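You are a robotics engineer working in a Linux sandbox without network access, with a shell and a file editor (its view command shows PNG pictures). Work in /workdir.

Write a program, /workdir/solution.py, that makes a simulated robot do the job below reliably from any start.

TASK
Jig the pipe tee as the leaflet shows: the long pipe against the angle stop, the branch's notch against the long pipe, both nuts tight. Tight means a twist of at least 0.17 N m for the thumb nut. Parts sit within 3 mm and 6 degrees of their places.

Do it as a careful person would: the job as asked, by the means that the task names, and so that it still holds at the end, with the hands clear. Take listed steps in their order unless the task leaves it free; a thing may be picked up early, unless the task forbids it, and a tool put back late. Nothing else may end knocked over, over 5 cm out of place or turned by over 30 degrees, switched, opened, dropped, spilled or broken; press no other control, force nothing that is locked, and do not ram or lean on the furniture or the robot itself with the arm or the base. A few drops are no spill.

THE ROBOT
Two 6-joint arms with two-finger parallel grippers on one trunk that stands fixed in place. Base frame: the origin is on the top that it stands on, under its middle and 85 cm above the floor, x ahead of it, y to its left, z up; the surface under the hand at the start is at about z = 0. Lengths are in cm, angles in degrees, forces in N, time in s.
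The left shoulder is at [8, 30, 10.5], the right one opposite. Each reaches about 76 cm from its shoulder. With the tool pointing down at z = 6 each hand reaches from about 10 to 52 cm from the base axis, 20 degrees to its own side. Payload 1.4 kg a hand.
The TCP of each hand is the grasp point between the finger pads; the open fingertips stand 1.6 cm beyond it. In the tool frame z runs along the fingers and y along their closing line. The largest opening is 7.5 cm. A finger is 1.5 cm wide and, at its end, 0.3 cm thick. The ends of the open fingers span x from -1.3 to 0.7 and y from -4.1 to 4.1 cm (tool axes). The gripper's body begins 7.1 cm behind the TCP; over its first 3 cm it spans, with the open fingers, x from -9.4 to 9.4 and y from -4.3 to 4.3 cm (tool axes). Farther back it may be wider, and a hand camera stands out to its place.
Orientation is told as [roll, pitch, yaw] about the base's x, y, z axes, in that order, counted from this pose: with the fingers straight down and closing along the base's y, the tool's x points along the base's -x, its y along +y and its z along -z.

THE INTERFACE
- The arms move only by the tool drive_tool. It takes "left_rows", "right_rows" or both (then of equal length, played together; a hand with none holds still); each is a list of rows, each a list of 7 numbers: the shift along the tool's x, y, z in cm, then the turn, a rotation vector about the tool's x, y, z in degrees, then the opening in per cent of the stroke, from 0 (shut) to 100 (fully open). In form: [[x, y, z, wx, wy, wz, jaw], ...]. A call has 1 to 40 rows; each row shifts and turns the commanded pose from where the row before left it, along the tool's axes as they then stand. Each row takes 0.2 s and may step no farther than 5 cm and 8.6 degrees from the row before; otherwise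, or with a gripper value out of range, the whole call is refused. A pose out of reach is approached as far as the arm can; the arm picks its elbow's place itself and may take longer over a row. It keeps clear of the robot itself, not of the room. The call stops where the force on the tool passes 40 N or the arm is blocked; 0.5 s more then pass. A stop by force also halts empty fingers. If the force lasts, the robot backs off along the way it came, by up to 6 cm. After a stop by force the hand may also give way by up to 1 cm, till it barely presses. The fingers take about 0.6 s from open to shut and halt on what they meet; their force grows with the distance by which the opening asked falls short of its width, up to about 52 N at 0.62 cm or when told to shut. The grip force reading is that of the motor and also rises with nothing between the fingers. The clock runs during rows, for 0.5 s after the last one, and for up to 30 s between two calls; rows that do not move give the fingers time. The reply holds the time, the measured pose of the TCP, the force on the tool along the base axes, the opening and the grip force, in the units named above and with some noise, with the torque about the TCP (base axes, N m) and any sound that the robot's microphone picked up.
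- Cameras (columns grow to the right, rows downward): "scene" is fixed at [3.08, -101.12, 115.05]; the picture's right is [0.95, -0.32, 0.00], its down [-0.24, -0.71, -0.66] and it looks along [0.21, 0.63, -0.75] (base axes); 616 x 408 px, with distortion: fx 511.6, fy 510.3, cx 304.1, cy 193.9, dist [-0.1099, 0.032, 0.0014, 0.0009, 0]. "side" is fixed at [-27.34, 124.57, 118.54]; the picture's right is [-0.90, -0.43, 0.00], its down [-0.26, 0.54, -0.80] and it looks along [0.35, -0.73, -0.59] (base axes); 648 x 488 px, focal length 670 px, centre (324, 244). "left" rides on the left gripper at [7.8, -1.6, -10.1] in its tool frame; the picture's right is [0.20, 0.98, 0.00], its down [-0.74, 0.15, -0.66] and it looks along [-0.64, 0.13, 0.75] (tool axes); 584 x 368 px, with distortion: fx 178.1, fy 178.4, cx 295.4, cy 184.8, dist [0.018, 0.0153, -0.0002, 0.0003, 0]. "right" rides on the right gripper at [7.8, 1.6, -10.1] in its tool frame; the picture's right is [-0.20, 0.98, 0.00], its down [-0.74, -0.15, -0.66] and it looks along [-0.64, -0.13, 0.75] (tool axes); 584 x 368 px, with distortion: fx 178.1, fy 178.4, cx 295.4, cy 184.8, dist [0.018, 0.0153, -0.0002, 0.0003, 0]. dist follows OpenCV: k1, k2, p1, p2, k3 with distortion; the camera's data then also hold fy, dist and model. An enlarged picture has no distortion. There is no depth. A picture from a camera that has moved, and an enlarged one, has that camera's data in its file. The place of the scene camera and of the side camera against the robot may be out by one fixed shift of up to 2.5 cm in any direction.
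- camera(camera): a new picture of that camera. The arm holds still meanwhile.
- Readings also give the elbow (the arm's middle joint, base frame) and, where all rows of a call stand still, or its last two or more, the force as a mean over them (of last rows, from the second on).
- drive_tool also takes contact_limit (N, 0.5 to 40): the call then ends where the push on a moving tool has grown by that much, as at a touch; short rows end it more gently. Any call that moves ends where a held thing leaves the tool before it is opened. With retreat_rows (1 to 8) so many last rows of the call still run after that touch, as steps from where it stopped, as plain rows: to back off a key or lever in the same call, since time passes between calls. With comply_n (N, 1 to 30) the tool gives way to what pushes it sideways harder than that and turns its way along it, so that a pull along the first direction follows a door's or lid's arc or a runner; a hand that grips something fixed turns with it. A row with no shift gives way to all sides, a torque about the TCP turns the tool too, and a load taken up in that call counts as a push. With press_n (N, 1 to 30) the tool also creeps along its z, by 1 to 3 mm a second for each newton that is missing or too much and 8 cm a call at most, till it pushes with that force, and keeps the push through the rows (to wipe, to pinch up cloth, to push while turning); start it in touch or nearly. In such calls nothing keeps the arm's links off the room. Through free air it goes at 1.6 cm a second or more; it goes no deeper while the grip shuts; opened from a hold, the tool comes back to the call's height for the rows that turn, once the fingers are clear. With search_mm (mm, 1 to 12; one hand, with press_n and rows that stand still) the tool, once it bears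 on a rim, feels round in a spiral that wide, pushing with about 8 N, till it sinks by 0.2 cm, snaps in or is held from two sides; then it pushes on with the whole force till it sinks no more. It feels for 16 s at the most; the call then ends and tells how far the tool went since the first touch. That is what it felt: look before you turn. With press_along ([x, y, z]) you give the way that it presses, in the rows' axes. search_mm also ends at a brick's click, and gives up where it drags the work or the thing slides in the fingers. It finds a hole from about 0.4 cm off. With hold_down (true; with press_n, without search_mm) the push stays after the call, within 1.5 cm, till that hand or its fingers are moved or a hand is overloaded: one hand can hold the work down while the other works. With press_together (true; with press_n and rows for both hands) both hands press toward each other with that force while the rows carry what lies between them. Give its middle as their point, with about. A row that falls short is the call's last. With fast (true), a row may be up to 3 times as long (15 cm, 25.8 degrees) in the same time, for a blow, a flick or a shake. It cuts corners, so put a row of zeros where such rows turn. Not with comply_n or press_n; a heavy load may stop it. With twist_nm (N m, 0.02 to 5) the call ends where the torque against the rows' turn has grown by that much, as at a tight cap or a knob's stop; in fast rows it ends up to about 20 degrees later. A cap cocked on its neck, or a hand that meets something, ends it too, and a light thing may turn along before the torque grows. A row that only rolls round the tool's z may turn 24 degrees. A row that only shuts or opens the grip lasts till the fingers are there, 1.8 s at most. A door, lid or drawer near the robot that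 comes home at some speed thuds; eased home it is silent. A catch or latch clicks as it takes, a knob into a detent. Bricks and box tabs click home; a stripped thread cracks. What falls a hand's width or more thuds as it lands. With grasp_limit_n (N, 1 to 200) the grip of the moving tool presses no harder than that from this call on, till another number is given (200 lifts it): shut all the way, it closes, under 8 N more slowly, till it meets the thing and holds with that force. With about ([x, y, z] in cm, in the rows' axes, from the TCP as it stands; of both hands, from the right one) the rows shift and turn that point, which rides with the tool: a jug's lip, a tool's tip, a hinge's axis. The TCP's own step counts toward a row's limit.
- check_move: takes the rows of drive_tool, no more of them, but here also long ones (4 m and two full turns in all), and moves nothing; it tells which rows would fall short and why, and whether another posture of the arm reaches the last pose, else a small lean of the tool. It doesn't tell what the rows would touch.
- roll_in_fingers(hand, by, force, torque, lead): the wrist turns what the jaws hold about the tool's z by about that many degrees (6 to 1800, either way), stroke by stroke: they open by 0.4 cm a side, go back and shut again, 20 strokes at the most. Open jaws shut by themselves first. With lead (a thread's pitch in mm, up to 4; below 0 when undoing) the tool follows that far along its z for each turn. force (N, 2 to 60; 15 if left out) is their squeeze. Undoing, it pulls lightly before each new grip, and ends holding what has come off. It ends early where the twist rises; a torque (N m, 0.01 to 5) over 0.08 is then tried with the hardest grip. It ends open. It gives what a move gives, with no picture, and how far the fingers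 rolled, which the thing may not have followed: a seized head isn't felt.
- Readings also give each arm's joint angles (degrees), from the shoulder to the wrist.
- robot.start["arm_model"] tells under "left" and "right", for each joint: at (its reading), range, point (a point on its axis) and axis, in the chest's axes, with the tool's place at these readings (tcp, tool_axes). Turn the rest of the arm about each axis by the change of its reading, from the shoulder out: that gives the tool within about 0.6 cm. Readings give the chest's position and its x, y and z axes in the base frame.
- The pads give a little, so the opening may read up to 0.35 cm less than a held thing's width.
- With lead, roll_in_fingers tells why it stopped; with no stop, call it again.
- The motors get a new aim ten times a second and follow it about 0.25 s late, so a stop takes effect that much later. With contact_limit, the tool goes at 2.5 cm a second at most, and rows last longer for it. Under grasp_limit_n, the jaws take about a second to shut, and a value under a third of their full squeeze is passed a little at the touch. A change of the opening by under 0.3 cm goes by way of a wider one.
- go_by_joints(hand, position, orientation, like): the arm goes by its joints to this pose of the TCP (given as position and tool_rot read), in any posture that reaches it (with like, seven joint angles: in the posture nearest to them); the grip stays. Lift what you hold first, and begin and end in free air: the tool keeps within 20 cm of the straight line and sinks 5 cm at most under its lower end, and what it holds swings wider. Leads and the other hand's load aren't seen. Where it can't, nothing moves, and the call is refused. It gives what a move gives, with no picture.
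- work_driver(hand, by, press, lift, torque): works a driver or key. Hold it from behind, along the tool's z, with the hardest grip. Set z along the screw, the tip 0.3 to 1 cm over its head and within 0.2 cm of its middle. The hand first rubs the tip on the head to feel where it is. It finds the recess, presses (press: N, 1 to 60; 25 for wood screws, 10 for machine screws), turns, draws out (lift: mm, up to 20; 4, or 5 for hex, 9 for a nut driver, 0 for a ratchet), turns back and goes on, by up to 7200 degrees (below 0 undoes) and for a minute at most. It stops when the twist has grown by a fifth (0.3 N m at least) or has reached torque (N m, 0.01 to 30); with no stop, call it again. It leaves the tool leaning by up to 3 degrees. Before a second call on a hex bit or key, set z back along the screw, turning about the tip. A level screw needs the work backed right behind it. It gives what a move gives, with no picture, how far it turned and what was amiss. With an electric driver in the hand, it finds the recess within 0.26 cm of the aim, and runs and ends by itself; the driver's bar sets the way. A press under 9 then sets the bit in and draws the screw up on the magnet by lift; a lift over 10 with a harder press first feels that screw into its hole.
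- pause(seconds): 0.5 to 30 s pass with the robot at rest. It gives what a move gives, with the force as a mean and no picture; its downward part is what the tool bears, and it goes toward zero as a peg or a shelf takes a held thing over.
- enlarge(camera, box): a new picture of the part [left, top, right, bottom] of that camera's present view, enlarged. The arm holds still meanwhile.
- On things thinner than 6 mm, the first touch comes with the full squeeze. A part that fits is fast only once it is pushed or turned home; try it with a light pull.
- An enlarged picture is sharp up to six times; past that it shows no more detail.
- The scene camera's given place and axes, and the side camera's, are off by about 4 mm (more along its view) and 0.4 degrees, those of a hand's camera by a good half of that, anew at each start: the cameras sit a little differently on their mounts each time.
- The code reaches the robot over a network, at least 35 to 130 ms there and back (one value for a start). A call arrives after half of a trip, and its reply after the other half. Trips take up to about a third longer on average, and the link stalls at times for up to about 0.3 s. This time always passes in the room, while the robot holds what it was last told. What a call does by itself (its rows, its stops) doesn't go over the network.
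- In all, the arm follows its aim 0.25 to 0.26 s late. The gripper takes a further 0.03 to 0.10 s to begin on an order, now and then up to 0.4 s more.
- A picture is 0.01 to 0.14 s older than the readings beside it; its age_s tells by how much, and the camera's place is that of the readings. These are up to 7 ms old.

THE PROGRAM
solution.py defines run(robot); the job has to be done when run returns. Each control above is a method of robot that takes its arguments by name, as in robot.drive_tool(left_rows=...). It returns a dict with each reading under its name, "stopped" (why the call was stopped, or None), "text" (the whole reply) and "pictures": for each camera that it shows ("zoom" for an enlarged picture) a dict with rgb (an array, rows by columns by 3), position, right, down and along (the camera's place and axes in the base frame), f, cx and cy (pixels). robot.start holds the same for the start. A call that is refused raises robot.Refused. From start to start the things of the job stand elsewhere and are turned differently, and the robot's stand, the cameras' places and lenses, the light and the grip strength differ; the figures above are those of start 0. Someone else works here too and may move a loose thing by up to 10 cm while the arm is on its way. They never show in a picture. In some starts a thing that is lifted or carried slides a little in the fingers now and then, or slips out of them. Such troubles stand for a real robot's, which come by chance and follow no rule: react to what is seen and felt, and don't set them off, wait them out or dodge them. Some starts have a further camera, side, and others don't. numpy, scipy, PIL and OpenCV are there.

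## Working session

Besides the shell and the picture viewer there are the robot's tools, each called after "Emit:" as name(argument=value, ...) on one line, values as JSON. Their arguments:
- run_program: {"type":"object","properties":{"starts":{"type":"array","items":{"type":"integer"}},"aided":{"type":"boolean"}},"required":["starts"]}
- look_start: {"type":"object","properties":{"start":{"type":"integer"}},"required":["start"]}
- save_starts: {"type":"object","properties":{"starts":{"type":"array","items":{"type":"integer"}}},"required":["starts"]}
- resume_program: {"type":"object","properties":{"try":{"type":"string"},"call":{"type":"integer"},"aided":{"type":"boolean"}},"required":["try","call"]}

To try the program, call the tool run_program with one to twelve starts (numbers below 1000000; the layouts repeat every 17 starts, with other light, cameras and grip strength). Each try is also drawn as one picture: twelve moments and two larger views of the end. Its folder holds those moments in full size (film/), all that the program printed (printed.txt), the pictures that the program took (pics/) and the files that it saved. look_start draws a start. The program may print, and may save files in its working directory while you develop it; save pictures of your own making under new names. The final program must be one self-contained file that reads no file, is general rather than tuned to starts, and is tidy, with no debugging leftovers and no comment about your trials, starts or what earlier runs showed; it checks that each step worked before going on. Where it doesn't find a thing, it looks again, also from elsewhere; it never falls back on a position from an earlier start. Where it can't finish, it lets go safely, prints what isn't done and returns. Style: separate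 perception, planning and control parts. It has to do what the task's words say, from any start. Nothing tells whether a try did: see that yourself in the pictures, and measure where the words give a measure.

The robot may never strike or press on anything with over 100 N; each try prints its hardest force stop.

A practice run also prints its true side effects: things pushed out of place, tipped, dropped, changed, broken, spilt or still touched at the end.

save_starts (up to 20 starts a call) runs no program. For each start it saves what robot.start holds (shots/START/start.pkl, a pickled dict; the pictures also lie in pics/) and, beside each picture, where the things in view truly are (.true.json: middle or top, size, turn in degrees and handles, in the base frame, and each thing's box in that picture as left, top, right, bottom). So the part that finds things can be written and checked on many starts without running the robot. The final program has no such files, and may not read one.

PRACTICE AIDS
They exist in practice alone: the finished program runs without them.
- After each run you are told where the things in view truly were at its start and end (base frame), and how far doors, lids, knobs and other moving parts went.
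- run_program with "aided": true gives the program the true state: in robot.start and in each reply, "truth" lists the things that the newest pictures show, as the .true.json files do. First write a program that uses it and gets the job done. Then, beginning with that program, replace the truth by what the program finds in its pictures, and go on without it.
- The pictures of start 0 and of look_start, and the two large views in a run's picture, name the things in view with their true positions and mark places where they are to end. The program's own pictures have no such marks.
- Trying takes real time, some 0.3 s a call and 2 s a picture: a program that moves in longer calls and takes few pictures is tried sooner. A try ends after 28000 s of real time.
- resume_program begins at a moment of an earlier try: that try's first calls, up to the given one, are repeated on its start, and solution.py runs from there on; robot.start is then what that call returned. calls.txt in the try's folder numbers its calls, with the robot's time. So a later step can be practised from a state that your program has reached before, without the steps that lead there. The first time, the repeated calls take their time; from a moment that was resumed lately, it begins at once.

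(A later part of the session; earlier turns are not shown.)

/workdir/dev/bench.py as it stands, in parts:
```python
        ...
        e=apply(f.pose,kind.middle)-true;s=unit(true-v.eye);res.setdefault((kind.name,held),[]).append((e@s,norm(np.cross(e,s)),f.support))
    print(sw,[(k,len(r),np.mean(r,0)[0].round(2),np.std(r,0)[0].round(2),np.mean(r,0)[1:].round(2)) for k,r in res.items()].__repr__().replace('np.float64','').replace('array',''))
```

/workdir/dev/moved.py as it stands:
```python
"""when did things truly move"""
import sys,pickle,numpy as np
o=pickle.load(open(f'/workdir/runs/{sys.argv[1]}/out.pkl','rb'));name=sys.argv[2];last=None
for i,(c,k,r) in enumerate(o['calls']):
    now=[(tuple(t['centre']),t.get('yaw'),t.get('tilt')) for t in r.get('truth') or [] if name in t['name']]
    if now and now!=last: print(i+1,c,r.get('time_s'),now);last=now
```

View /workdir/runs/027_start70/film.png

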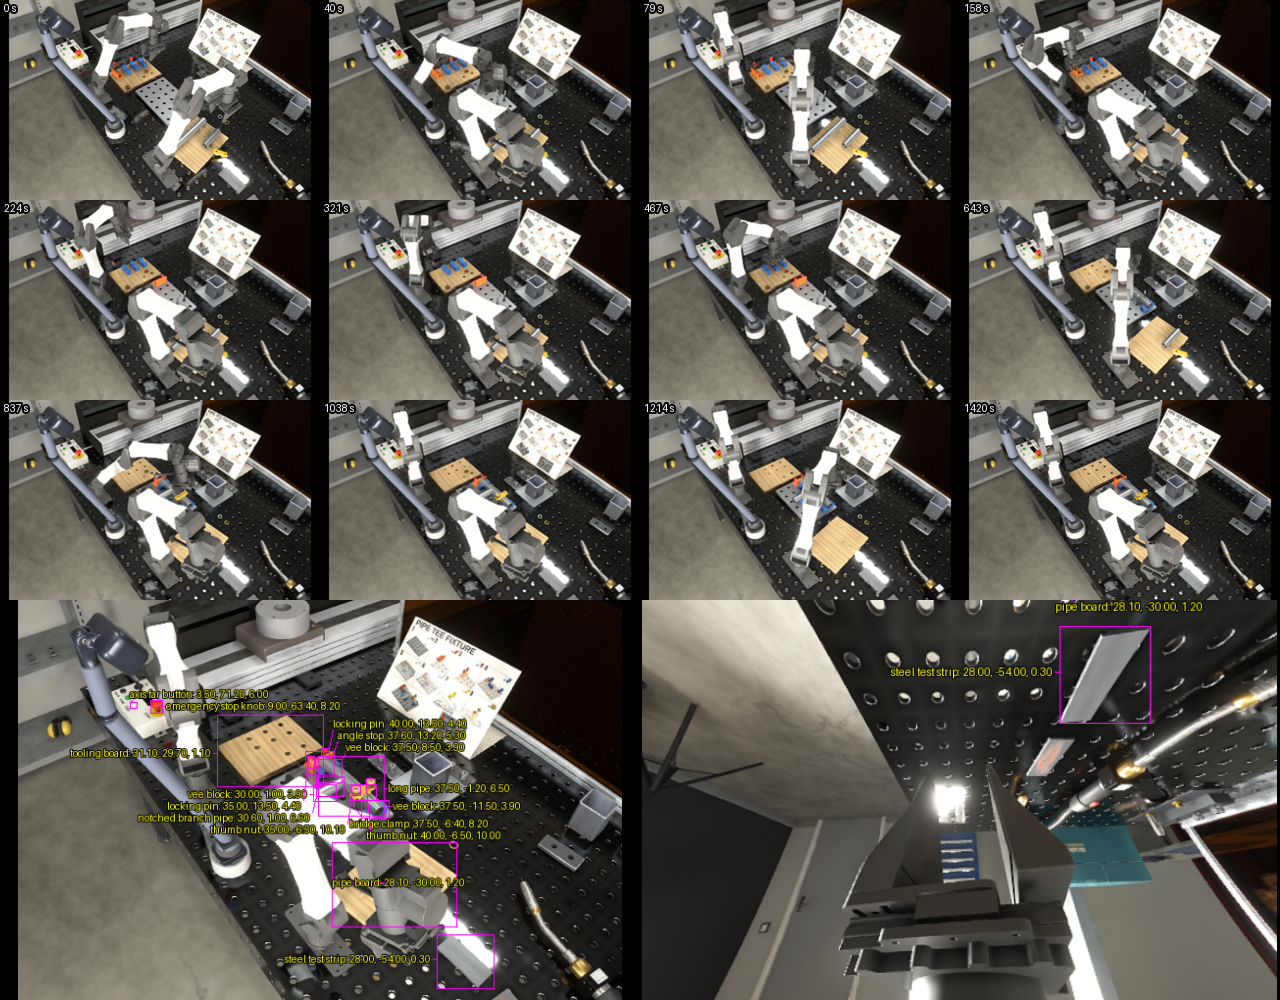

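```bash
cd /workdir; for d in runs/02[0-7]_*; do f=$d/log.txt; [ -f $f ] || continue; n=$(grep -c "slipped out" $f); if [ $n -gt 0 ]; then echo "== $d $(grep UNDONE $f | cut -c1-80)"; grep -A60 "slipped out" $f | grep "slipped out\| guess " | awk '/slipped/{print; k=0; next} k<1{print; k++}' | cut -c1-140; fi; done; ls -d runs/02[0-7]_* | wc -l; cat dev/cover.py; cat dev/cover1.txt | cut -c1-200 | head -50
```

```text
== runs/026_start65 
[260 436s 740r] trouble the branch pipe has slipped out of the fingers
[270 449s 759r] guess branch pipe 0.6939740453614061 0.66 [ 34.04 -27.64   3.12]
== runs/026_start68 
[110 231s 430r] trouble the locking pin has slipped out of the fingers
[120 246s 449r] guess locking pin 0.148189875683723 0.19 [58.07  6.3   6.1 ]
== runs/026_start74 
[608 1134s 2013r] trouble the thumb nut has slipped out of the fingers
[621 1162s 2043r] guess thumb nut 0.4158493521726795 0.36 [43.29  0.11  0.58]
[637 1210s 2178r] trouble the thumb nut has slipped out of the fingers
[647 1226s 2197r] guess thumb nut 0.24811288662239078 0.52 [34.52 -7.57 10.06]
[659 1246s 2225r] trouble the thumb nut has slipped out of the fingers
[659 1246s 2225r]  nut has slipped out of the fingers
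== runs/026_start80 
[755 1352s 1977r] trouble the long pipe has slipped out of the fingers
[765 1369s 1996r] guess long pipe 0.36903727874608505 0.47 [ 42.68 -26.3    2.66]
== runs/027_start70 [699 1407s 2873r] UNDONE []
[120 225s 580r] trouble the locking pin has slipped out of the fingers
[130 239s 610r] guess locking pin 0.559634253559246 0.66 [25.39 44.93  1.02]
[375 681s 1312r] trouble the branch pipe has slipped out of the fingers
[385 696s 1332r] guess branch pipe 0.5823626828147099 0.64 [ 33.19 -34.79   3.71]
== runs/027_start77 [638 1230s 2678r] UNDONE []
[387 632s 1336r] trouble the thumb nut has slipped out of the fingers
[397 647s 1354r] guess thumb nut 0.7256901810754143 0.66 [27.69 24.05  2.99]
== runs/027_start79 [572 1151s 2385r] UNDONE []
[302 535s 1077r] trouble the branch pipe has slipped out of the fingers
[312 548s 1097r] guess branch pipe 0.6266414634867501 0.63 [ 39.7  -44.63   3.26]
== runs/027_start81 
[147 273s 644r] trouble the vee block has slipped out of the fingers
[157 288s 676r] guess vee block 0.5901911418608297 0.6 [33.38 18.8   1.34]
30
"""route coverage for dropped parts"""
from plan import *
import collections
rng=np.random.default_rng(int(sys.argv[1]));res=collections.defaultdict(list)
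for it in range(int(sys.argv[2])):
    n=int(rng.integers(17));job=build(n);sc=job.scene;arms=[a for a in job.arms if norm(a.kinematics.base-sc.plate[:3,3])<62]
    k=int(rng.integers(len(STEPS)));step=STEPS[k];ok=True
    for s in STEPS[:k+1]:
        c=[p for p in sc.parts if p.kind is s.kind and not p.step]
        if not c: ok=False;break
        part=min(c,key=lambda p:norm(p.middle-sc.plate[:3,3]));src=part.middle
        if s is not step: part.pose,part.step=sc.plate@s.seat,s
    if not ok: continue
    kind=step.kind;dst=apply(sc.plate,step.seat[:3,3]);others=sc.uprights(part)
    for tr in range(300):
        u=rng.choice([0,1,rng.random(),rng.random()]);at=src+(dst-src)*u+rng.normal(0,4,3);r=int(rng.integers(len(kind.rests)))
        lv=sc.levels(at,0.01);at[2]=max(lv)
        pose=moved(spin(Z,rng.uniform(0,360)),at)@kind.rests[r];pose=moved(pose,np.r_[(at-apply(pose,kind.middle))[:2],0])
        skin=apply(pose,kind.shape.skin)
        if min(s.distance(skin).min() for s in others)>0.05 and min(s.distance(skin).min() for s in sc.slabs())>-0.03: break
    else: continue
    part.pose=pose;t0=time.time()
    cost,st=plan_carry(arms,sc,part,step)
    gapo=min(s.distance(skin).min() for s in others+[s for s in sc.slabs() if s.high[2]>at[2]+0.1])
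    print(n,k,kind.name,'rest',r,'at',(at-sc.plate[:3,3]).round(1),'gap %.1f'%gapo,'cost %.1f'%cost,'%.0fs'%(time.time()-t0),flush=True)
8 5 vee block rest 1 at [-5.6 -1.   0. ] gap 4.1 cost 11.9 7s
8 5 vee block rest 2 at [ 4.5 43.7 -3. ] gap 1.7 cost 6.6 2s
7 5 vee block rest 3 at [5.7 2.6 0. ] gap 1.5 cost 12.1 4s
14 5 vee block rest 0 at [10.9 38.6 -0.9] gap 10.2 cost 0.3 0s
9 8 bridge clamp rest 4 at [ -8.6 -33.6  -1.4] gap 17.4 cost 4.6 0s
15 0 angle stop rest 4 at [ 5.8 10.6  0. ] gap 1.6 cost inf 8s
16 10 thumb nut rest 2 at [-11.   22.5  -3. ] gap 5.6 cost 6.0 7s
12 1 locking pin rest 0 at [9.5 7.1 0. ] gap 1.8 cost 2.1 1s
0 7 branch pipe rest 4 at [  1.8 -19.6  -3. ] gap 2.8 cost inf 1s
14 2 locking pin rest 0 at [-16.9  25.2  -3. ] gap 2.2 cost 3.2 1s
13 1 locking pin rest 1 at [-3.9 10.7  0. ] gap 3.0 cost 7.3 4s
12 3 vee block rest 0 at [-4.5 16.9 -3. ] gap 0.4 cost 6.8 3s
4 8 bridge clamp rest 2 at [  1.6 -19.1  -3. ] gap 0.3 cost 13.2 6s
10 9 thumb nut rest 0 at [-7.8 28.8 -3. ] gap 3.1 cost 0.5 0s
16 10 thumb nut rest 1 at [-1.4  5.4  0. ] gap 0.5 cost inf 12s
0 10 thumb nut rest 0 at [ 2.3 -3.9  0. ] gap 0.9 cost inf 17s
6 0 angle stop rest 1 at [8.5 7.9 0. ] gap 5.4 cost 13.3 4s
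7 3 vee block rest 1 at [ 0.9 27.3 -0.9] gap 3.3 cost 12.9 4s
2 6 long pipe rest 0 at [ -9.8 -25.6  -1.4] gap 0.6 cost 0.3 0s
1 6 long pipe rest 0 at [ -7.3 -23.2  -1.4] gap 4.4 cost 1.0 0s
0 9 thumb nut rest 1 at [-5.4 26.5 -0.9] gap 1.3 cost inf 19s
1 0 angle stop rest 2 at [-11.8  39.5  -0.9] gap 3.1 cost 5.9 1s
10 6 long pipe rest 0 at [-11.2 -28.8  -1.4] gap 1.5 cost 0.2 0s
14 6 long pipe rest 0 at [ -1.5 -22.   -1.4] gap 2.9 cost 1.0 0s
6 0 angle stop rest 0 at [-9.9 39.  -0.9] gap 2.3 cost 0.4 0s
10 8 bridge clamp rest 3 at [ -5.5 -27.9  -1.4] gap 11.2 cost 12.5 7s
4 7 branch pipe rest 4 at [ -0.7 -25.2  -1.4] gap 8.5 cost inf 2s
9 1 locking pin rest 2 at [11.3 14.  -3. ] gap 0.2 cost 16.1 71s
3 5 vee block rest 2 at [-7.6  8.9  0. ] gap 3.3 cost 5.8 4s
12 5 vee block rest 3 at [-3.3 29.  -0.9] gap 0.4 cost 13.6 9s
7 3 vee block rest 0 at [ 7.5 18.9 -3. ] gap 0.2 cost 3.2 4s
6 9 thumb nut rest 0 at [ 2.7 -9.4  0. ] gap 0.2 cost inf 28s
6 1 locking pin rest 1 at [14.9 16.2 -3. ] gap 1.4 cost 7.8 11s
12 3 vee block rest 0 at [-2.   5.3  0. ] gap 1.6 cost 3.1 4s
13 9 thumb nut rest 2 at [-6.  -6.6  0. ] gap 1.9 cost 6.6 38s
12 7 branch pipe rest 1 at [  5.3 -40.   -1.4] gap 15.2 cost 14.0 2s
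9 8 bridge clamp rest 1 at [-10.4 -26.2  -1.4] gap 9.3 cost 1.1 0s
7 2 locking pin rest 1 at [4.8 6.1 0. ] gap 1.0 cost 9.1 33s
10 0 angle stop rest 1 at [-19.1  31.2  -3. ] gap 2.8 cost 9.1 3s
14 9 thumb nut rest 0 at [-4.8 24.6 -0.9] gap 1.0 cost 0.9 1s
5 4 vee block rest 0 at [ 6.8 31.8 -3. ] gap 3.9 cost 1.8 1s
3 6 long pipe rest 0 at [ 7.9 -0.5  0. ] gap 0.5 cost 0.9 1s
4 5 vee block rest 3 at [-5.3 27.2 -0.9] gap 0.6 cost 13.3 10s
1 8 bridge clamp rest 1 at [  5.6 -29.3  -1.4] gap 12.6 cost 1.1 0s
15 8 bridge clamp rest 1 at [-10.3 -38.3  -1.4] gap 19.3 cost 2.6 0s
0 2 locking pin rest 0 at [-3.  17.6 -3. ] gap 1.5 cost 0.5 0s
12 7 branch pipe rest 4 at [ -3.2 -10.    0. ] gap 2.2 cost inf 1s
1 7 branch pipe rest 2 at [  0.8 -25.7  -1.4] gap 4.5 cost 10.6 7s
9 0 angle stop rest 1 at [-22.4  17.9  -3. ] gap 2.2 cost 10.2 3s
8 1 locking pin rest 2 at [ 3.1 19.2 -3. ] gap 0.3 cost 17.4 49s
```

```bash
cd /workdir; grep -n "trouble" runs/027_start83/log.txt runs/027_start82/log.txt runs/027_start81/log.txt | cut -c1-200; cat dev/plan.py | head -60
```

```text
runs/027_start83/log.txt:439:[391 661s 1276r] trouble the branch does not sit right
runs/027_start83/log.txt:564:[502 920s 1849r] trouble the thumb nut seems to be out of reach
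runs/027_start83/log.txt:706:[727 1328s 2431r] trouble no thumb nut is to be found
runs/027_start83/log.txt:743:[787 1452s 2597r] trouble no thumb nut is to be found
runs/027_start83/log.txt:791:[815 1510s 2702r] trouble the thumb nut does not come to its place
runs/027_start82/log.txt:384:[311 522s 1171r] trouble the bridge clamp does not sit right
runs/027_start81/log.txt:170:[147 273s 644r] trouble the vee block has slipped out of the fingers
runs/027_start81/log.txt:254:[204 383s 870r] trouble the vee block seems to be out of reach
runs/027_start81/log.txt:264:[213 409s 914r] trouble the vee block seems to be out of reach
runs/027_start81/log.txt:274:[222 436s 958r] trouble the vee block seems to be out of reach
runs/027_start81/log.txt:284:[231 463s 1005r] trouble the vee block seems to be out of reach
runs/027_start81/log.txt:294:[240 494s 1057r] trouble the vee block seems to be out of reach
runs/027_start81/log.txt:304:[249 527s 1117r] trouble the vee block seems to be out of reach
runs/027_start81/log.txt:315:    note("trouble", trouble)
runs/027_start81/log.txt:318:    if L['troubles']>json.load(open('/workdir/dev/cfg.json')).get('troubles',3): raise RuntimeError('too many troubles')
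runs/027_start81/log.txt:320:RuntimeError: too many troubles
"""offline test of the route planner on true layouts"""
from fake import *
from det import truth_of,Y0
import _all
def build(n):
    job=Job(Fake(n));sc=job.scene=Scene(shift(32.5,Y0[n%17],3));seen=set()
    for t in truth_of(n):
        nm=t['name'];c=np.array(t.get('centre',[0,0,0]));
        if 'yaw' not in t: continue
        R=spin(Z,t['yaw'])
        if nm=='tooling board': sc.boards.append(moved(R,[c[0],c[1],2.1]))
        if nm=='pipe board': sc.boards.append(moved(R,[c[0],c[1],1.55]))
        k={'vee block':VEE,'angle stop':STOP,'locking pin':PIN,'thumb nut':NUT,'bridge clamp':CLAMP,'long pipe':LONG_PIPE,'notched branch pipe':BRANCH}.get(nm)
        if not k: continue
        if k in(LONG_PIPE,BRANCH): R=spin(Z,t['yaw']+90)@spin(Y,90);c[2]=3.25
        elif k is CLAMP: R=R@(spin(X,90) if t['tilt']==90 else spin(Y,t['tilt']))
        elif t['tilt']==90: R=R@spin(X,90)
        sc.parts.append(Part(k,moved(R,c-apply(R,k.middle))))
    if len(sc.boards)<2:
        p=[p for p in sc.parts if p.kind is LONG_PIPE][0];sc.boards.append(moved(levelled(p.pose@spin(Y,-90)@spin(Z,90),1.55),[1,-5,0]))
    return job
if __name__=='__main__':
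  for n in map(int,sys.argv[1:]):
    job=build(n);sc=job.scene;arms=[a for a in job.arms if norm(a.kinematics.base-sc.plate[:3,3])<62];out=[];T0=time.time()
    for step in STEPS:
        o=''
        for leg in range(4):
            t0=time.time()
            c=[p for p in sc.parts if p.kind is step.kind and not p.step]
            if not c: o+='missing';break
            if leg==0: part=min(c,key=lambda p:norm(p.middle-sc.plate[:3,3]))
            cost,st=plan_carry(arms,sc,part,step)
            if not st: o+='NONE';part.pose=sc.plate@step.seat;part.step=step;break
            tl=[np.degrees(np.arccos(-(s.pose@s.grasp)[2,2])) for s in st]
            o+=f"{st[0].arm.hand[0].upper()}{cost:.1f}[{tl[0]:.0f},{tl[1]:.0f}]"
            part.pose=st[1].pose
            if st[1].use=='seat': part.step=step;break
        out.append(step.kind.name.split()[0][:3]+':'+o)
    print(n,' '.join(out),'%.0fs'%(time.time()-T0),flush=True)
```

```bash
cd /workdir; W=170 dev/lt 027_start83 615 700; echo ......; W=190 dev/lt 027_start83 900 1000; echo .....;  W=170 dev/lt 027_start83 1300 1560 | grep -v "guess\|^ err" | head -60
```

```text
[362 621s] 0.67 branch pipe sup 0.69 n 225 [37.07 -45.3 3.17] d [-0.01 -0.13 -0.1 ] [0.01 0.16 -0.51]
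 err [-0.02 0.04 -0.13] true [6.8 -35.3 0.3] yaw -91.0 tilt 90
[364 623s] 0.67 branch pipe sup 0.69 n 209 [37.08 -45.25 3.18] d [0. 0.05 0.01] [0.01 0.23 0.03]
 err [-0.02 0.09 -0.12] true [6.8 -35.3 0.3] yaw -91.0 tilt 90
[365 626s] feel 0.06 [-0.2 0.6 1.4] False
[365 626s] at grasp [0.06 0.1 -0.06 -0.1 0. 0.22]
[366 627s] width 3.33 3.37
[368 629s] 0.67 branch pipe sup 0.69 n 161 [37.1 -45.26 5.84] d [0.01 0.02 0.04] [-0. -0.02 0.1 ]
 err [0. 0.08 -0.06] true [6.8 -35.3 2.9] yaw -91.0 tilt 90
[370 634s] 0.67 branch pipe sup 0.67 n 161 [27.63 -9.97 9.45] d [0. 0. 0.01] [-0. -0.03 -0.03]
 err [-0.01 0.03 0.05] true [-3.5 -0.2 6.4] yaw -90.0 tilt 90
[370 634s] hover [0.18 0.17 -1.66 0.56 0.14 -0.14]
[375 640s] 0.67 branch pipe sup 0.68 n 161 [27.81 -9.84 7.75] d [0. -0. 0.01] [-0. -0.01 -0.03]
 err [-0.03 0.06 0.05] true [-3.3 -0.1 4.7] yaw -90.0 tilt 90
[375 640s] hover [-0. 0.04 0.03 -0.15 -0.14 0.27]
[376 642s] feel 0.35 [1. 1.7 1.4] True
[377 643s] feel 0.17 [0.4 1.2 3.8] False
[377 643s] lowered -0.18219717161352023
[379 646s] slide 1.54 0.21 [-3.1 -0.2 -2.4] -0.10845772839600887
[380 647s] slide 0.21 -0.20 [-4.9 0.2 -0.7] -0.06361196801522251
[381 648s] slide -0.20 -0.24 [-6.2 1.3 -0.9] 0.009840655672984866
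[382 649s] feel 0.11 [-3.4 2.7 1.6] False
[391 661s] study branch pipe sup 0.66 n 238 [29.31 -9.83 6.61] axis [1. -0.02 -0. ] x [-0.01 -0.17 -0.99] [0.66 0.65 0.65 0.65 0.63 0.61]
 err [-0.03 0.01 0.01] true [-1.8 0. 3.6] yaw -90.0 tilt 90
[391 661s] put [-0.01 -0.01 -0.03 9.78 -0.35 -0.21]
[391 661s] trouble the branch does not sit right
[398 675s] study branch pipe sup 0.68 n 227 [29.28 -9.82 6.64] axis [1. -0.02 -0. ] x [-0. -0.08 -1. ] [0.68 0.67 0.66 0.65 0.65 0.6 ]
 err [-0.06 0.02 0.04] true [-1.8 0. 3.6] yaw -90.0 tilt 90
[398 675s] route bridge clamp 1.2 [('r', 0.1, 0), ('r', 0.1, 0)]
[401 688s] 0.60 bridge clamp sup 0.77 n 216 [19.6 -52.31 2.33] d [-0.11 0.26 -0.01] [0.34 -0.28 -0.17]
 err [-0.03 0.09 -0.03] true [-10.4 -42.7 -1.7] yaw -144.0 tilt 8
[403 690s] 0.70 bridge clamp sup 0.80 n 208 [19.53 -52.36 2.27] d [-0.06 -0.04 -0.06] [-0.3 -0.53 -0.42]
 err [-0.08 0.04 -0.08] true [-10.4 -42.7 -1.7] yaw -144.0 tilt 8
[403 690s] joint bridge clamp sup 0.72 n 417 [19.69 -52.26 2.14] d [0.16 0.09 -0.13] [0.29 -0.36 0.25]
 err [0.08 0.14 -0.21] true [-10.4 -42.7 -1.7] yaw -144.0 tilt 8
[405 693s] feel -0.01 [0. 0.4 0.4] False
[406 693s] joint bridge clamp sup 0.65 n 620 [19.75 -52.22 2.05] d [0.06 0.05 -0.09] [0.32 -0.42 0.06]
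 err [0.15 0.2 -0.3 ] true [-10.4 -42.7 -1.7] yaw -144.0 tilt 8
[406 693s] at grasp [0.1 0.01 -0.09 0.34 -0.46 0.07]
[407 695s] width 2.16 2.2
[409 696s] 0.49 bridge clamp sup 0.55 n 118 [19.84 -52.2 5.03] d [0.03 0.04 0.08] [0.04 -0.17 0.03]
 err [0.13 0.31 -0.22] true [-10.3 -42.8 1.2] yaw -144.0 tilt 8
......
[494 904s] width 2.37 2.48
[495 911s] stroke 238 False h 0.10 [-0.02 -0.1 0.02] [-0.5 0.2 2.6] [-0.04 0.08 -0.09]
[498 916s] width 2.42 2.48
[499 918s] stroke 55 False h 0.02 [0.01 0.08 0.05] [1.7 -1.3 4.5] [-0.1 -0.12 -0. ]
[501 919s] 0.63 thumb nut sup 0.63 n 203 [33.45 -17.43 9.24] d [-0.02 0.01 -0.08] [-0.04 -0.04 -0. ]
 err [-0.02 0.01 -0.06] true [2.5 -7.5 7.1] yaw -101.0 tilt 0
[501 919s] nut height 0.0003370636958468509 -0.07855030652260098
[502 920s] route thumb nut inf []
[502 920s] trouble the thumb nut seems to be out of reach
[511 962s] guess thumb nut 0.3415868527427343 0.08 [36.87 -49.93 2.8 ]
[511 962s] guess thumb nut 0.32842973313915236 0.0 [33.51 -47.37 1.18]
[511 962s] guess thumb nut 0.3044013475352484 0.07 [34.06 -43.35 2.36]
[511 962s] guess thumb nut 0.27540522234307396 0.09 [40.14 -42.18 2.23]
[511 962s] parts [('angl', [36.4, 2.1, 5.3]), ('vee ', [35.8, -22.5, 3.9]), ('vee ', [36.3, -2.5, 3.9]), ('vee ', [28.6, -9.8, 3.9]), ('lock', [33.9, 2.6, 4.4]), ('lock', [38.9, 2.4, 4.4]), 
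[519 975s] guess thumb nut 0.42599045613573655 0.01 [35.12 -34.76 2.7 ]
[519 975s] guess thumb nut 0.3272262120245979 0.01 [38.29 -35.52 3.2 ]
[519 975s] guess thumb nut 0.3080571453367318 0.1 [43.52 -49.78 1.91]
[519 975s] guess thumb nut 0.2912494439957063 0.29 [47.92 -41.33 -0.69]
[519 975s] parts [('angl', [36.4, 2.1, 5.3]), ('vee ', [35.8, -22.5, 3.9]), ('vee ', [36.3, -2.5, 3.9]), ('vee ', [28.6, -9.8, 3.9]), ('lock', [33.9, 2.6, 4.4]), ('lock', [38.9, 2.4, 4.4]), 
[527 987s] guess thumb nut 0.34198586515533913 0.06 [20.75 -33.97 3.44]
[527 987s] guess thumb nut 0.3105480959225033 0.07 [32.97 -50.06 2.19]
[527 987s] guess thumb nut 0.2893700294902734 0.28 [47.78 -41.31 -0.55]
[527 987s] guess thumb nut 0.28491253901431457 0.08 [32.35 -50.59 4.71]
[527 987s] parts [('angl', [36.4, 2.1, 5.3]), ('vee ', [35.8, -22.5, 3.9]), ('vee ', [36.3, -2.5, 3.9]), ('vee ', [28.6, -9.8, 3.9]), ('lock', [33.9, 2.6, 4.4]), ('lock', [38.9, 2.4, 4.4]), 
.....
[711 1302s] parts [('angl', [36.4, 2.1, 5.3]), ('vee ', [35.8, -22.5, 3.9]), ('vee ', [36.3, -2.5, 3.9]), ('vee ', [28.6, -9.8, 3.9]), ('lock', [33.9, 2.6, 4.4]), ('lock'
[719 1314s] parts [('angl', [36.4, 2.1, 5.3]), ('vee ', [35.8, -22.5, 3.9]), ('vee ', [36.3, -2.5, 3.9]), ('vee ', [28.6, -9.8, 3.9]), ('lock', [33.9, 2.6, 4.4]), ('lock'
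[727 1328s] parts [('angl', [36.4, 2.1, 5.3]), ('vee ', [35.8, -22.5, 3.9]), ('vee ', [36.3, -2.5, 3.9]), ('vee ', [28.6, -9.8, 3.9]), ('lock', [33.9, 2.6, 4.4]), ('lock'
[727 1328s] trouble no thumb nut is to be found
[736 1347s] parts [('angl', [36.4, 2.1, 5.3]), ('vee ', [35.8, -22.5, 3.9]), ('vee ', [36.3, -2.5, 3.9]), ('vee ', [28.6, -9.8, 3.9]), ('lock', [33.9, 2.6, 4.4]), ('lock'
[744 1361s] parts [('angl', [36.4, 2.1, 5.3]), ('vee ', [35.8, -22.5, 3.9]), ('vee ', [36.3, -2.5, 3.9]), ('vee ', [28.6, -9.8, 3.9]), ('lock', [33.9, 2.6, 4.4]), ('lock'
[752 1379s] parts [('angl', [36.4, 2.1, 5.3]), ('vee ', [35.8, -22.5, 3.9]), ('vee ', [36.3, -2.5, 3.9]), ('vee ', [28.6, -9.8, 3.9]), ('lock', [33.9, 2.6, 4.4]), ('lock'
[760 1395s] parts [('angl', [36.4, 2.1, 5.3]), ('vee ', [35.8, -22.5, 3.9]), ('vee ', [36.3, -2.5, 3.9]), ('vee ', [28.6, -9.8, 3.9]), ('lock', [33.9, 2.6, 4.4]), ('lock'
[768 1407s] parts [('angl', [36.4, 2.1, 5.3]), ('vee ', [35.8, -22.5, 3.9]), ('vee ', [36.3, -2.5, 3.9]), ('vee ', [28.6, -9.8, 3.9]), ('lock', [33.9, 2.6, 4.4]), ('lock'
[776 1424s] parts [('angl', [36.4, 2.1, 5.3]), ('vee ', [35.8, -22.5, 3.9]), ('vee ', [36.3, -2.5, 3.9]), ('vee ', [28.6, -9.8, 3.9]), ('lock', [33.9, 2.6, 4.4]), ('lock'
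[787 1452s] parts [('angl', [36.4, 2.1, 5.3]), ('vee ', [35.8, -22.5, 3.9]), ('vee ', [36.3, -2.5, 3.9]), ('vee ', [28.6, -9.8, 3.9]), ('lock', [33.9, 2.6, 4.4]), ('lock'
[787 1452s] trouble no thumb nut is to be found
[788 1456s] route thumb nut 5.6 [('l', 0.2, 0), ('l', 0.2, 0), ('r', 0.4, 0), ('r', 0.0, 0)]
[791 1481s] 0.50 thumb nut sup 0.51 n 203 [17.23 21.03 2.15] d [-0.03 0.09 0.16] [-0.24 -0.01 -0. ]
[793 1483s] 0.57 thumb nut sup 0.58 n 203 [17.18 20.95 2.11] d [-0.04 -0.09 -0.04] [0.06 0.16 0. ]
[793 1483s] joint thumb nut sup 0.52 n 406 [17.16 21.08 2.31] d [-0.02 0.14 0.21] [-0.28 0.29 -0. ]
[795 1486s] feel 0.01 [-0.6 -0.6 0.7] False
[796 1486s] joint thumb nut sup 0.51 n 609 [17.14 21.1 2.35] d [-0.02 0.02 0.04] [0.05 0.43 0. ]
[796 1486s] at grasp [-0.02 0.06 0.03 0.57 0.23 -0.05]
[797 1488s] width 2.35 2.48
[799 1490s] 0.69 thumb nut sup 0.75 n 137 [17.13 21.14 5.2 ] d [-0.03 -0.04 0. ] [0.06 0.02 -0. ]
[801 1493s] 0.82 thumb nut sup 0.82 n 137 [23.82 0.42 5.5 ] d [0.01 0.01 -0.02] [0. 0.09 0. ]
[801 1493s] hover [-0.03 0.13 -1.7 -0.02 -0.22 0.21]
[803 1495s] 0.77 thumb nut sup 0.81 n 136 [24.1 0.56 3.65] d [0.02 -0.01 -0.01] [0.05 0.08 -0. ]
[803 1495s] hover [-0.31 -0.01 0.15 0.04 -0.28 -0.07]
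[805 1497s] 0.80 thumb nut sup 0.82 n 134 [23.52 0.58 3.98] d [0.01 0.02 -0.02] [0.06 0.07 0. ]
[805 1497s] hover [0.27 -0.03 -0.18 -0.17 0.31 0.3 ]
[809 1502s] 0.79 thumb nut sup 0.83 n 134 [24.13 0.52 3.71] d [0.01 -0.01 -0.01] [0.03 0.05 0. ]
[809 1502s] hover [-0.34 0.03 0.09 -0.26 -0.22 -0.29]
[814 1508s] 0.80 thumb nut sup 0.82 n 134 [23.52 0.41 4.03] d [0. 0.01 -0.02] [0.05 0.04 -0. ]
[814 1508s] hover [0.27 0.15 -0.23 0.24 0.16 -0. ]
[815 1510s] trouble the thumb nut does not come to its place
[817 1514s] route thumb nut 3.9 [('l', 0.0, 0), ('l', 0.3, 0), ('r', 0.4, 0), ('r', 0.0, 0)]
[819 1524s] 0.86 thumb nut sup 0.86 n 134 [26.19 3.83 5.35] d [0. -0.01 -0.01] [0.03 0.02 0. ]
[819 1524s] hover [-0.01 -0.01 -1.55 -0.48 -0.26 0.1 ]
[821 1526s] 0.76 thumb nut sup 0.77 n 134 [26.23 3.87 3.89] d [0.01 0. -0.01] [0.06 -0.06 0. ]
[821 1526s] hover [-0.05 -0.05 -0.09 0.06 0.2 0.07]
[822 1528s] feel 0.55 [-0.7 1.3 -0.2] True
[823 1530s] feel 0.52 [-0.3 1.6 -1.1] True
[827 1533s] 0.65 thumb nut sup 0.68 n 203 [26.28 3.87 3.15] d [0.04 -0.01 -0.01] [-0.16 0.02 0. ]
[827 1533s] put [-0.1 -0.06 -0.15 0.16 -0.02 -0.03]
[827 1533s] route thumb nut 0.6 [('r', 0.4, 0), ('r', 0.0, 0)]
[833 1549s] 0.65 thumb nut sup 0.66 n 204 [26.21 3.85 3.03] d [-0.07 -0.03 -0.12] [-0.18 0.13 0. ]
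[835 1551s] 0.76 thumb nut sup 0.77 n 204 [26.29 3.74 3.08] d [0.08 -0.11 0.05] [-0.09 0.13 0. ]
[835 1551s] joint thumb nut sup 0.58 n 408 [26.06 3.77 3.35] d [-0.24 0.03 0.27] [-0.87 0.12 -0. ]
[837 1555s] feel -0.10 [0. 0.5 0.3] False
[838 1555s] joint thumb nut sup 0.59 n 612 [26.14 3.82 3.16] d [0.08 0.04 -0.19] [-0.28 0.28 -0. ]
[838 1555s] at grasp [0.07 0.12 -0.09 0.43 0.15 0.22]
[839 1556s] width 2.35 2.48
[841 1558s] 0.78 thumb nut sup 0.79 n 134 [26.29 3.91 5.97] d [0.01 0.05 0. ] [0.07 0.01 -0. ]
```

```bash
cd /workdir; W=170 dev/lt 027_start82 490 560; python dev/moved.py 027_start83 "thumb nut" | cut -c1-150 | head -40
```

```text
[289 493s] 0.87 bridge clamp sup 0.88 n 149 [30.57 -34.84 1.88] d [0.11 0.16 -0.25] [-0.05 -0.12 -0.2 ]
 err [-0.04 0.17 -0.18] true [-1.6 -41.2 -2. ] yaw 180.0 tilt 0
[292 497s] 0.87 bridge clamp sup 0.88 n 147 [30.66 -34.79 1.8 ] d [0.08 0.05 -0.08] [-0.01 0.09 0.04]
 err [0.04 0.22 -0.26] true [-1.6 -41.2 -2. ] yaw 180.0 tilt 0
[292 497s] joint bridge clamp sup 0.82 n 293 [30.7 -34.82 1.75] d [0.04 -0.02 -0.05] [-0.08 -0.19 -0.03]
 err [0.09 0.19 -0.31] true [-1.6 -41.2 -2. ] yaw 180.0 tilt 0
[294 500s] feel 0.05 [-0.6 -0.9 4.4] True
[295 500s] joint bridge clamp sup 0.74 n 437 [30.73 -34.79 1.74] d [0.03 0.03 -0.01] [0.03 -0.31 0.04]
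 err [0.12 0.22 -0.32] true [-1.6 -41.2 -2. ] yaw 180.0 tilt 0
[295 500s] at grasp [0.01 0.06 -0.06 0.37 0.1 0.04]
[296 502s] width 2.13 2.2
[298 504s] 0.76 bridge clamp sup 0.77 n 152 [30.66 -34.97 4.56] d [0.07 -0.08 0.07] [-0.21 0.08 0.02]
 err [0.14 0.18 -0.29] true [-1.7 -41.2 0.8] yaw 179.0 tilt 6
[300 508s] 0.87 bridge clamp sup 0.90 n 152 [37.31 -1.34 14.85] d [0.01 -0. -0. ] [-0.16 0.18 -0.15]
 err [0.23 0.1 -0.11] true [4.7 -7.6 10.9] yaw 180.0 tilt 2
[300 508s] hover [0.06 -0.01 -1.43 0.36 -0.17 -0.18]
[305 515s] 0.88 bridge clamp sup 0.90 n 152 [37.35 -1.33 13.47] d [0. -0. 0.] [-0.15 0.09 -0.03]
 err [0.18 0.01 -0.19] true [4.8 -7.5 9.6] yaw 180.0 tilt 1
[305 515s] hover [0.02 -0.01 -0.05 0.22 0.01 0.13]
[306 518s] feel 0.76 [-1.1 -0.7 -2.1] True
[307 519s] feel 0.73 [-0.7 -1.1 -1.3] True
[307 519s] lowered 0.3848981191284899
[311 522s] 0.85 free bridge clamp sup 0.85 n 187 [37.59 -1.31 9.62] d [0.22 0.03 0.31] [-0.47 -0.1 -0.09]
 err [0.32 -0.08 -0.34] true [4.9 -7.4 5.9] yaw 180.0 tilt 2
[311 522s] put [-0.22 -0.03 -0.31 0.47 0.1 0.09]
[311 522s] trouble the bridge clamp does not sit right
[312 524s] route bridge clamp 1.9 [('r', 0.6, 0), ('r', 1.1, 0)]
[315 527s] 0.85 bridge clamp sup 0.85 n 197 [37.45 -1.18 9.68] d [-0.15 0.13 0.05] [-0.12 0.04 0.2 ]
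 err [0.17 0.06 -0.28] true [4.9 -7.4 5.9] yaw 180.0 tilt 2
[318 531s] 0.85 bridge clamp sup 0.85 n 191 [37.53 -1.24 9.75] d [0.08 -0.06 0.07] [-0.83 -0.05 -0.05]
 err [0.25 -0.01 -0.21] true [4.9 -7.4 5.9] yaw 180.0 tilt 2
[318 531s] joint bridge clamp sup 0.76 n 414 [37.12 -1.17 10.04] d [-0.4 0.09 0.3 ] [-0.66 0.77 0.02]
 err [-0.17 0.06 0.08] true [4.9 -7.4 5.9] yaw 180.0 tilt 2
[320 535s] feel 0.01 [0.6 0.7 0.3] False
[321 535s] joint bridge clamp sup 0.61 n 625 [37.25 -1.23 9.95] d [0.14 -0.05 -0.09] [-1.03 0.41 0.05]
 err [-0.04 -0.01 -0.01] true [4.9 -7.4 5.9] yaw 180.0 tilt 2
[321 535s] at grasp [0.06 0. -0.11 -0.52 -0.39 0.03]
[322 536s] width 2.17 2.2
[324 538s] 0.78 bridge clamp sup 0.84 n 121 [37.15 -1.15 12.83] d [-0.01 -0.02 -0.02] [0.01 -0.07 -0.17]
 err [-0.13 0.08 -0.13] true [4.9 -7.4 8.9] yaw -180.0 tilt 0
[326 540s] 0.81 bridge clamp sup 0.86 n 120 [37.41 -1.29 14.97] d [0. -0.02 -0. ] [-0.08 -0.04 -0. ]
 err [0.03 -0.05 -0.09] true [5. -7.4 11. ] yaw 180.0 tilt 1
[326 540s] hover [-0.03 -0.05 -1.55 0.18 -0.17 0.3 ]
[329 543s] 0.85 bridge clamp sup 0.90 n 120 [37.39 -1.39 13.32] d [0.01 -0. -0. ] [-0.08 0. -0.03]
 err [0.01 -0.06 -0.04] true [5. -7.5 9.3] yaw -180.0 tilt 0
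[329 543s] hover [-0.02 0.05 0.1 0.29 -0.24 0.09]
[330 547s] feel 0.70 [-0.6 0.9 -2. ] True
[331 548s] feel 0.25 [-0.5 -0.2 0.4] False
[332 549s] feel 0.23 [-1.2 -1.1 -1.9] True
[332 549s] lowered -0.11898254663826258
[336 552s] 0.81 bridge clamp sup 0.81 n 180 [37.37 -1.37 9.29] d [-0. -0.02 -0.02] [-0.49 0.06 0.15]
 err [-0. -0.03 0.03] true [5. -7.5 5.2] yaw -180.0 tilt 0
[336 552s] put [0. 0.02 0.02 0.49 -0.06 -0.15]
[336 552s] route thumb nut 1.2 [('l', 0.7, 0), ('l', 0.5, 0)]
1 drive_tool 2.7 [((24.0, 21.1, 2.9), -118.0, 0), ((17.9, 21.5, 2.9), 57.0, 0)]
435 drive_tool 734.0 [((24.2, 21.3, 3.1), -119.0, 1), ((17.9, 21.5, 2.9), 57.0, 0)]
436 drive_tool 735.8 [((24.2, 21.2, 6.0), -119.0, 1), ((17.9, 21.5, 2.9), 57.0, 0)]
438 drive_tool 743.0 [((34.8, -16.4, 13.5), 60.0, 0), ((17.9, 21.5, 2.9), 57.0, 0)]
440 drive_tool 745.2 [((34.9, -16.5, 11.9), 60.0, 3), ((17.9, 21.5, 2.9), 57.0, 0)]
441 drive_tool 746.8 [((35.0, -16.4, 11.9), 60.0, 4), ((17.9, 21.5, 2.9), 57.0, 0)]
442 drive_tool 748.4 [((35.0, -16.4, 11.8), 60.0, 4), ((17.9, 21.5, 2.9), 57.0, 0)]
444 drive_tool 750.0 [((35.1, -16.3, 11.9), 60.0, 4), ((17.9, 21.5, 2.9), 57.0, 0)]
445 drive_tool 751.8 [((34.3, -16.7, 12.0), 60.0, 4), ((17.9, 21.5, 2.9), 57.0, 0)]
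446 drive_tool 753.3 [((34.4, -16.5, 12.0), 60.0, 4), ((17.9, 21.5, 2.9), 57.0, 0)]
447 drive_tool 754.9 [((34.4, -16.6, 11.9), 60.0, 4), ((17.9, 21.5, 2.9), 57.0, 0)]
448 drive_tool 756.3 [((34.6, -16.6, 11.4), 60.0, 3), ((17.9, 21.5, 2.9), 57.0, 0)]
450 drive_tool 758.3 [((34.5, -16.6, 11.5), 60.0, 4), ((17.9, 21.5, 2.9), 57.0, 0)]
451 drive_tool 760.1 [((34.8, -16.6, 11.8), 60.0, 4), ((17.9, 21.5, 2.9), 57.0, 0)]
452 drive_tool 761.7 [((35.0, -16.4, 11.8), 60.0, 4), ((17.9, 21.5, 2.9), 57.0, 0)]
453 drive_tool 763.2 [((35.0, -16.4, 11.7), 60.0, 4), ((17.9, 21.5, 2.9), 57.0, 0)]
454 drive_tool 764.9 [((35.0, -16.5, 10.8), 60.0, 0), ((17.9, 21.5, 2.9), 57.0, 0)]
467 drive_tool 796.3 [((35.0, -16.5, 10.7), -173.0, 0), ((17.9, 21.5, 2.9), 57.0, 0)]
471 drive_tool 812.6 [((35.0, -16.5, 10.6), -51.0, 0), ((17.9, 21.5, 2.9), 57.0, 0)]
475 drive_tool 828.9 [((35.0, -16.5, 10.5), 71.0, 0), ((17.9, 21.5, 2.9), 57.0, 0)]
479 drive_tool 845.2 [((35.0, -16.5, 10.5), -169.0, 0), ((17.9, 21.5, 2.9), 57.0, 0)]
483 drive_tool 861.7 [((35.0, -16.5, 10.4), -49.0, 0), ((17.9, 21.5, 2.9), 57.0, 0)]
487 drive_tool 877.9 [((35.0, -16.5, 10.3), 72.0, 0), ((17.9, 21.5, 2.9), 57.0, 0)]
491 drive_tool 894.4 [((35.0, -16.5, 10.2), -168.0, 0), ((17.9, 21.5, 2.9), 57.0, 0)]
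495 drive_tool 910.7 [((35.0, -16.5, 10.1), -48.0, 0), ((17.9, 21.5, 2.9), 57.0, 0)]
496 drive_tool 911.7 [((35.0, -16.5, 10.1), -46.0, 0), ((17.9, 21.5, 2.9), 57.0, 0)]
499 drive_tool 917.8 [((35.0, -16.5, 10.1), -101.0, 0), ((17.9, 21.5, 2.9), 57.0, 0)]
798 drive_tool 1489.8 [((35.0, -16.5, 10.1), -101.0, 0), ((17.9, 21.5, 5.8), 57.0, 0)]
800 drive_tool 1492.8 [((35.0, -16.5, 10.1), -101.0, 0), ((25.1, 1.1, 6.0), 104.0, 0)]
802 drive_tool 1494.7 [((35.0, -16.5, 10.1), -101.0, 0), ((25.0, 1.2, 4.2), 104.0, 0)]
804 drive_tool 1496.8 [((35.0, -16.5, 10.1), -101.0, 0), ((24.8, 1.3, 4.5), 104.0, 1)]
806 drive_tool 1498.6 [((35.0, -16.5, 10.1), -101.0, 0), ((25.0, 1.2, 4.3), 104.0, 1)]
807 drive_tool 1500.1 [((35.0, -16.5, 10.1), -101.0, 0), ((24.9, 1.2, 4.2), 104.0, 1)]
808 drive_tool 1501.7 [((35.0, -16.5, 10.1), -101.0, 0), ((25.0, 1.2, 4.3), 104.0, 1)]
810 drive_tool 1503.6 [((35.0, -16.5, 10.1), -101.0, 0), ((24.8, 1.3, 4.4), 104.0, 0)]
811 drive_tool 1505.1 [((35.0, -16.5, 10.1), -101.0, 0), ((24.6, 1.3, 4.5), 104.0, 1)]
812 drive_tool 1506.7 [((35.0, -16.5, 10.1), -101.0, 0), ((24.5, 1.4, 4.4), 104.0, 1)]
813 drive_tool 1508.3 [((35.0, -16.5, 10.1), -101.0, 0), ((24.7, 1.1, 4.6), 104.0, 1)]
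815 drive_tool 1510.1 [((35.0, -16.5, 10.1), -101.0, 0), ((25.0, 1.3, 4.3), 104.0, 0)]
816 drive_tool 1511.7 [((35.0, -16.5, 10.1), -101.0, 0), ((25.1, 1.3, 5.4), 104.0, 1)]
```

```bash
cd /workdir; grep -n "thumb\|board\|parts" runs/027_start83/log.txt | sed -n 1,30p | sed 's/np.float64//g; s/array//g; s/  */ /g' | cut -c1-700; grep "guess thumb" runs/027_start83/log.txt | awk '$7>0.3' | cut -c1-120 | head -40
```

```text
5:[6 16s 48r] step finding the parts
19:[45 91s 217r] board 0.33523372 [(0.47), (0.47), (0.47), (0.35)]
20:[45 91s 218r] board 0.2848592 [(0.62), (0.62), (0.62), (0.15)]
21:[64 124s 288r] board 0.3417685 [(0.62), (0.62), (0.62), (0.36)]
22:[64 124s 290r] board 0.32398668 [(0.58), (0.58), (0.58), (0.18)]
30:[64 124s 314r] guess thumb nut 0.5228111456869731 0.4 [17.28 21.01 2.86]
31:[64 124s 315r] guess thumb nut 0.3952646509025751 0.03 [ 22.78 -50.98 0.26]
32:[64 124s 317r] guess thumb nut 0.38957161877220237 0.23 [ 17.12 -51.18 2.4 ]
33:[64 124s 318r] guess thumb nut 0.36999483896943286 0.44 [23.38 20.47 2.85]
34:[64 124s 319r] guess thumb nut 0.36576994455729916 0.24 [ 20.45 -49.85 3.04]
37:[64 124s 325r] parts [('angl', ([17.5, 27.9, 4.4])), ('vee ', ([35.8, 27.7, 3. ])), ('vee ', ([29.8, 27.8, 3. ])), ('vee ', ([23.8, 27.9, 3. ])), ('lock', ([25.2, 8.9, 2.7])), ('lock', ([32.6, 8.1, 2.8])), ('brid', ([ 19.8, -52.5, 1.3])), ('thum', ([23.4, 20.5, 2.8])), ('long', ([ 31.6, -35.7, 3.3])), ('bran', ([ 37. , -45.4, 3.3]))]
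38:[72 159s 375r] guess thumb nut 0.35227400912634466 0.38 [17.21 20.99 2.95]
39:[72 159s 376r] guess thumb nut 0.2054773790073382 0.4 [14.35 25.5 2.67]
40:[72 159s 376r] guess thumb nut 0.19422207926106203 0.2 [22.84 25.09 9.45]
41:[72 159s 377r] guess thumb nut 0.1887898839626738 0.0 [23.16 20.39 3.5 ]
42:[72 159s 377r] parts [('angl', ([17.5, 27.9, 4.4])), ('vee ', ([35.8, 27.7, 3. ])), ('vee ', ([29.8, 27.8, 3. ])), ('vee ', ([23.8, 27.9, 3. ])), ('lock', ([25.2, 8.9, 2.7])), ('lock', ([32.6, 8.1, 2.8])), ('brid', ([ 19.8, -52.5, 1.3])), ('thum', ([23.4, 20.5, 2.8])), ('long', ([ 31.6, -35.7, 3.3])), ('bran', ([ 37. , -45.4, 3.3]))]
43:[83 183s 421r] guess thumb nut 0.31438891548103937 0.04 [ 23.46 -51.71 0.81]
44:[83 183s 421r] guess thumb nut 0.3077015309905013 0.0 [ 19.91 -51.22 2.68]
45:[83 183s 422r] guess thumb nut 0.30503749659820245 0.12 [ 16.21 -52.89 3.25]
46:[83 183s 422r] guess thumb nut 0.2793889199435841 0.1 [ 18.06 -51.28 5.92]
47:[83 183s 422r] parts [('angl', ([17.5, 27.9, 4.4])), ('vee ', ([35.8, 27.7, 3. ])), ('vee ', ([29.8, 27.8, 3. ])), ('vee ', ([23.8, 27.9, 3. ])), ('lock', ([25.2, 8.9, 2.7])), ('lock', ([32.6, 8.1, 2.8])), ('brid', ([ 19.8, -52.5, 1.3])), ('thum', ([23.4, 20.5, 2.8])), ('long', ([ 31.6, -35.7, 3.3])), ('bran', ([ 37. , -45.4, 3.3]))]
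48:[91 196s 450r] guess thumb nut 0.35864387692751787 0.1 [ 32.79 -42.62 3.21]
49:[91 196s 450r] guess thumb nut 0.34861734074850864 0.12 [ 21.21 -50.13 4.42]
50:[91 196s 450r] guess thumb nut 0.3134859633890704 0.0 [ 22.29 -50.98 0.54]
51:[91 196s 450r] guess thumb nut 0.27220166987083055 0.16 [ 17.93 -51.04 2.51]
52:[91 196s 450r] parts [('angl', ([17.5, 27.9, 4.4])), ('vee ', ([35.8, 27.7, 3. ])), ('vee ', ([29.8, 27.8, 3. ])), ('vee ', ([23.8, 27.9, 3. ])), ('lock', ([25.2, 8.9, 2.7])), ('lock', ([32.6, 8.1, 2.8])), ('brid', ([ 19.8, -52.5, 1.3])), ('thum', ([23.4, 20.5, 2.8])), ('long', ([ 31.6, -35.7, 3.3])), ('bran', ([ 37. , -45.4, 3.3]))]
53:[99 208s 480r] guess thumb nut 0.3319847890549301 0.21 [ 19.6 -49.36 2.63]
54:[99 208s 480r] guess thumb nut 0.235637294466211 0.12 [ 20.92 -48.97 4.1 ]
55:[99 208s 480r] guess thumb nut 0.21156336091756572 0.07 [ 35.46 -29.39 4.21]
56:[99 208s 481r] guess thumb nut 0.2038478295336879 0.0 [ 20.44 -52.88 0.34]
[64 124s 314r] guess thumb nut 0.5228111456869731 0.4 [17.28 21.01  2.86]
[64 124s 315r] guess thumb nut 0.3952646509025751 0.03 [ 22.78 -50.98   0.26]
[64 124s 317r] guess thumb nut 0.38957161877220237 0.23 [ 17.12 -51.18   2.4 ]
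[64 124s 318r] guess thumb nut 0.36999483896943286 0.44 [23.38 20.47  2.85]
[64 124s 319r] guess thumb nut 0.36576994455729916 0.24 [ 20.45 -49.85   3.04]
[72 159s 375r] guess thumb nut 0.35227400912634466 0.38 [17.21 20.99  2.95]
[83 183s 421r] guess thumb nut 0.31438891548103937 0.04 [ 23.46 -51.71   0.81]
[83 183s 421r] guess thumb nut 0.3077015309905013 0.0 [ 19.91 -51.22   2.68]
[83 183s 422r] guess thumb nut 0.30503749659820245 0.12 [ 16.21 -52.89   3.25]
[91 196s 450r] guess thumb nut 0.35864387692751787 0.1 [ 32.79 -42.62   3.21]
[91 196s 450r] guess thumb nut 0.34861734074850864 0.12 [ 21.21 -50.13   4.42]
[91 196s 450r] guess thumb nut 0.3134859633890704 0.0 [ 22.29 -50.98   0.54]
[99 208s 480r] guess thumb nut 0.3319847890549301 0.21 [ 19.6  -49.36   2.63]
[107 222s 511r] guess thumb nut 0.42467866269938503 0.21 [ 34.05 -42.7    2.98]
[107 222s 511r] guess thumb nut 0.3971516826632675 0.07 [ 30.21 -38.24   4.19]
[107 222s 511r] guess thumb nut 0.378631233382556 0.16 [ 21.1  -50.38   3.58]
[107 222s 512r] guess thumb nut 0.36503092119237424 0.0 [ 18.67 -51.08   1.36]
[511 962s 1889r] guess thumb nut 0.3415868527427343 0.08 [ 36.87 -49.93   2.8 ]
[511 962s 1889r] guess thumb nut 0.32842973313915236 0.0 [ 33.51 -47.37   1.18]
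[511 962s 1890r] guess thumb nut 0.3044013475352484 0.07 [ 34.06 -43.35   2.36]
[519 975s 1907r] guess thumb nut 0.42599045613573655 0.01 [ 35.12 -34.76   2.7 ]
[519 975s 1907r] guess thumb nut 0.3272262120245979 0.01 [ 38.29 -35.52   3.2 ]
[519 975s 1907r] guess thumb nut 0.3080571453367318 0.1 [ 43.52 -49.78   1.91]
[527 987s 1925r] guess thumb nut 0.34198586515533913 0.06 [ 20.75 -33.97   3.44]
[527 987s 1926r] guess thumb nut 0.3105480959225033 0.07 [ 32.97 -50.06   2.19]
[535 1004s 1950r] guess thumb nut 0.4472808847488422 0.12 [ 24.64 -32.42   2.66]
[535 1004s 1950r] guess thumb nut 0.37936209465942505 0.12 [ 16.9  -16.95   4.22]
[535 1004s 1951r] guess thumb nut 0.3148740466657276 0.13 [ 16.47 -17.94   4.98]
[543 1018s 1970r] guess thumb nut 0.4202908196745234 0.06 [ 22.89 -36.94   4.32]
[543 1018s 1970r] guess thumb nut 0.3782251730561257 0.02 [ 25.2  -33.73   2.66]
[543 1018s 1971r] guess thumb nut 0.35754558465867553 0.07 [ 25.36 -36.17   5.6 ]
[543 1018s 1971r] guess thumb nut 0.33130113024057617 0.03 [ 21.47 -38.12   2.55]
[551 1030s 1987r] guess thumb nut 0.43101234405261896 0.09 [ 27.95 -49.04   5.74]
[551 1030s 1988r] guess thumb nut 0.35430992518862087 0.04 [ 29.31 -46.27   2.51]
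[551 1030s 1988r] guess thumb nut 0.350965802925076 0.1 [ 37.25 -32.31   2.49]
[551 1030s 1989r] guess thumb nut 0.33899303810855136 0.08 [ 32.49 -50.19   2.44]
[559 1043s 2006r] guess thumb nut 0.32437373486657944 0.05 [ 24.04 -36.77   2.57]
[559 1043s 2007r] guess thumb nut 0.3185050641496976 0.04 [ 34.42 -34.34   3.78]
[559 1043s 2007r] guess thumb nut 0.3090711315059 0.06 [ 33.63 -46.68   3.2 ]
[559 1043s 2008r] guess thumb nut 0.30838045442683826 0.05 [ 30.4  -30.7    3.64]
```

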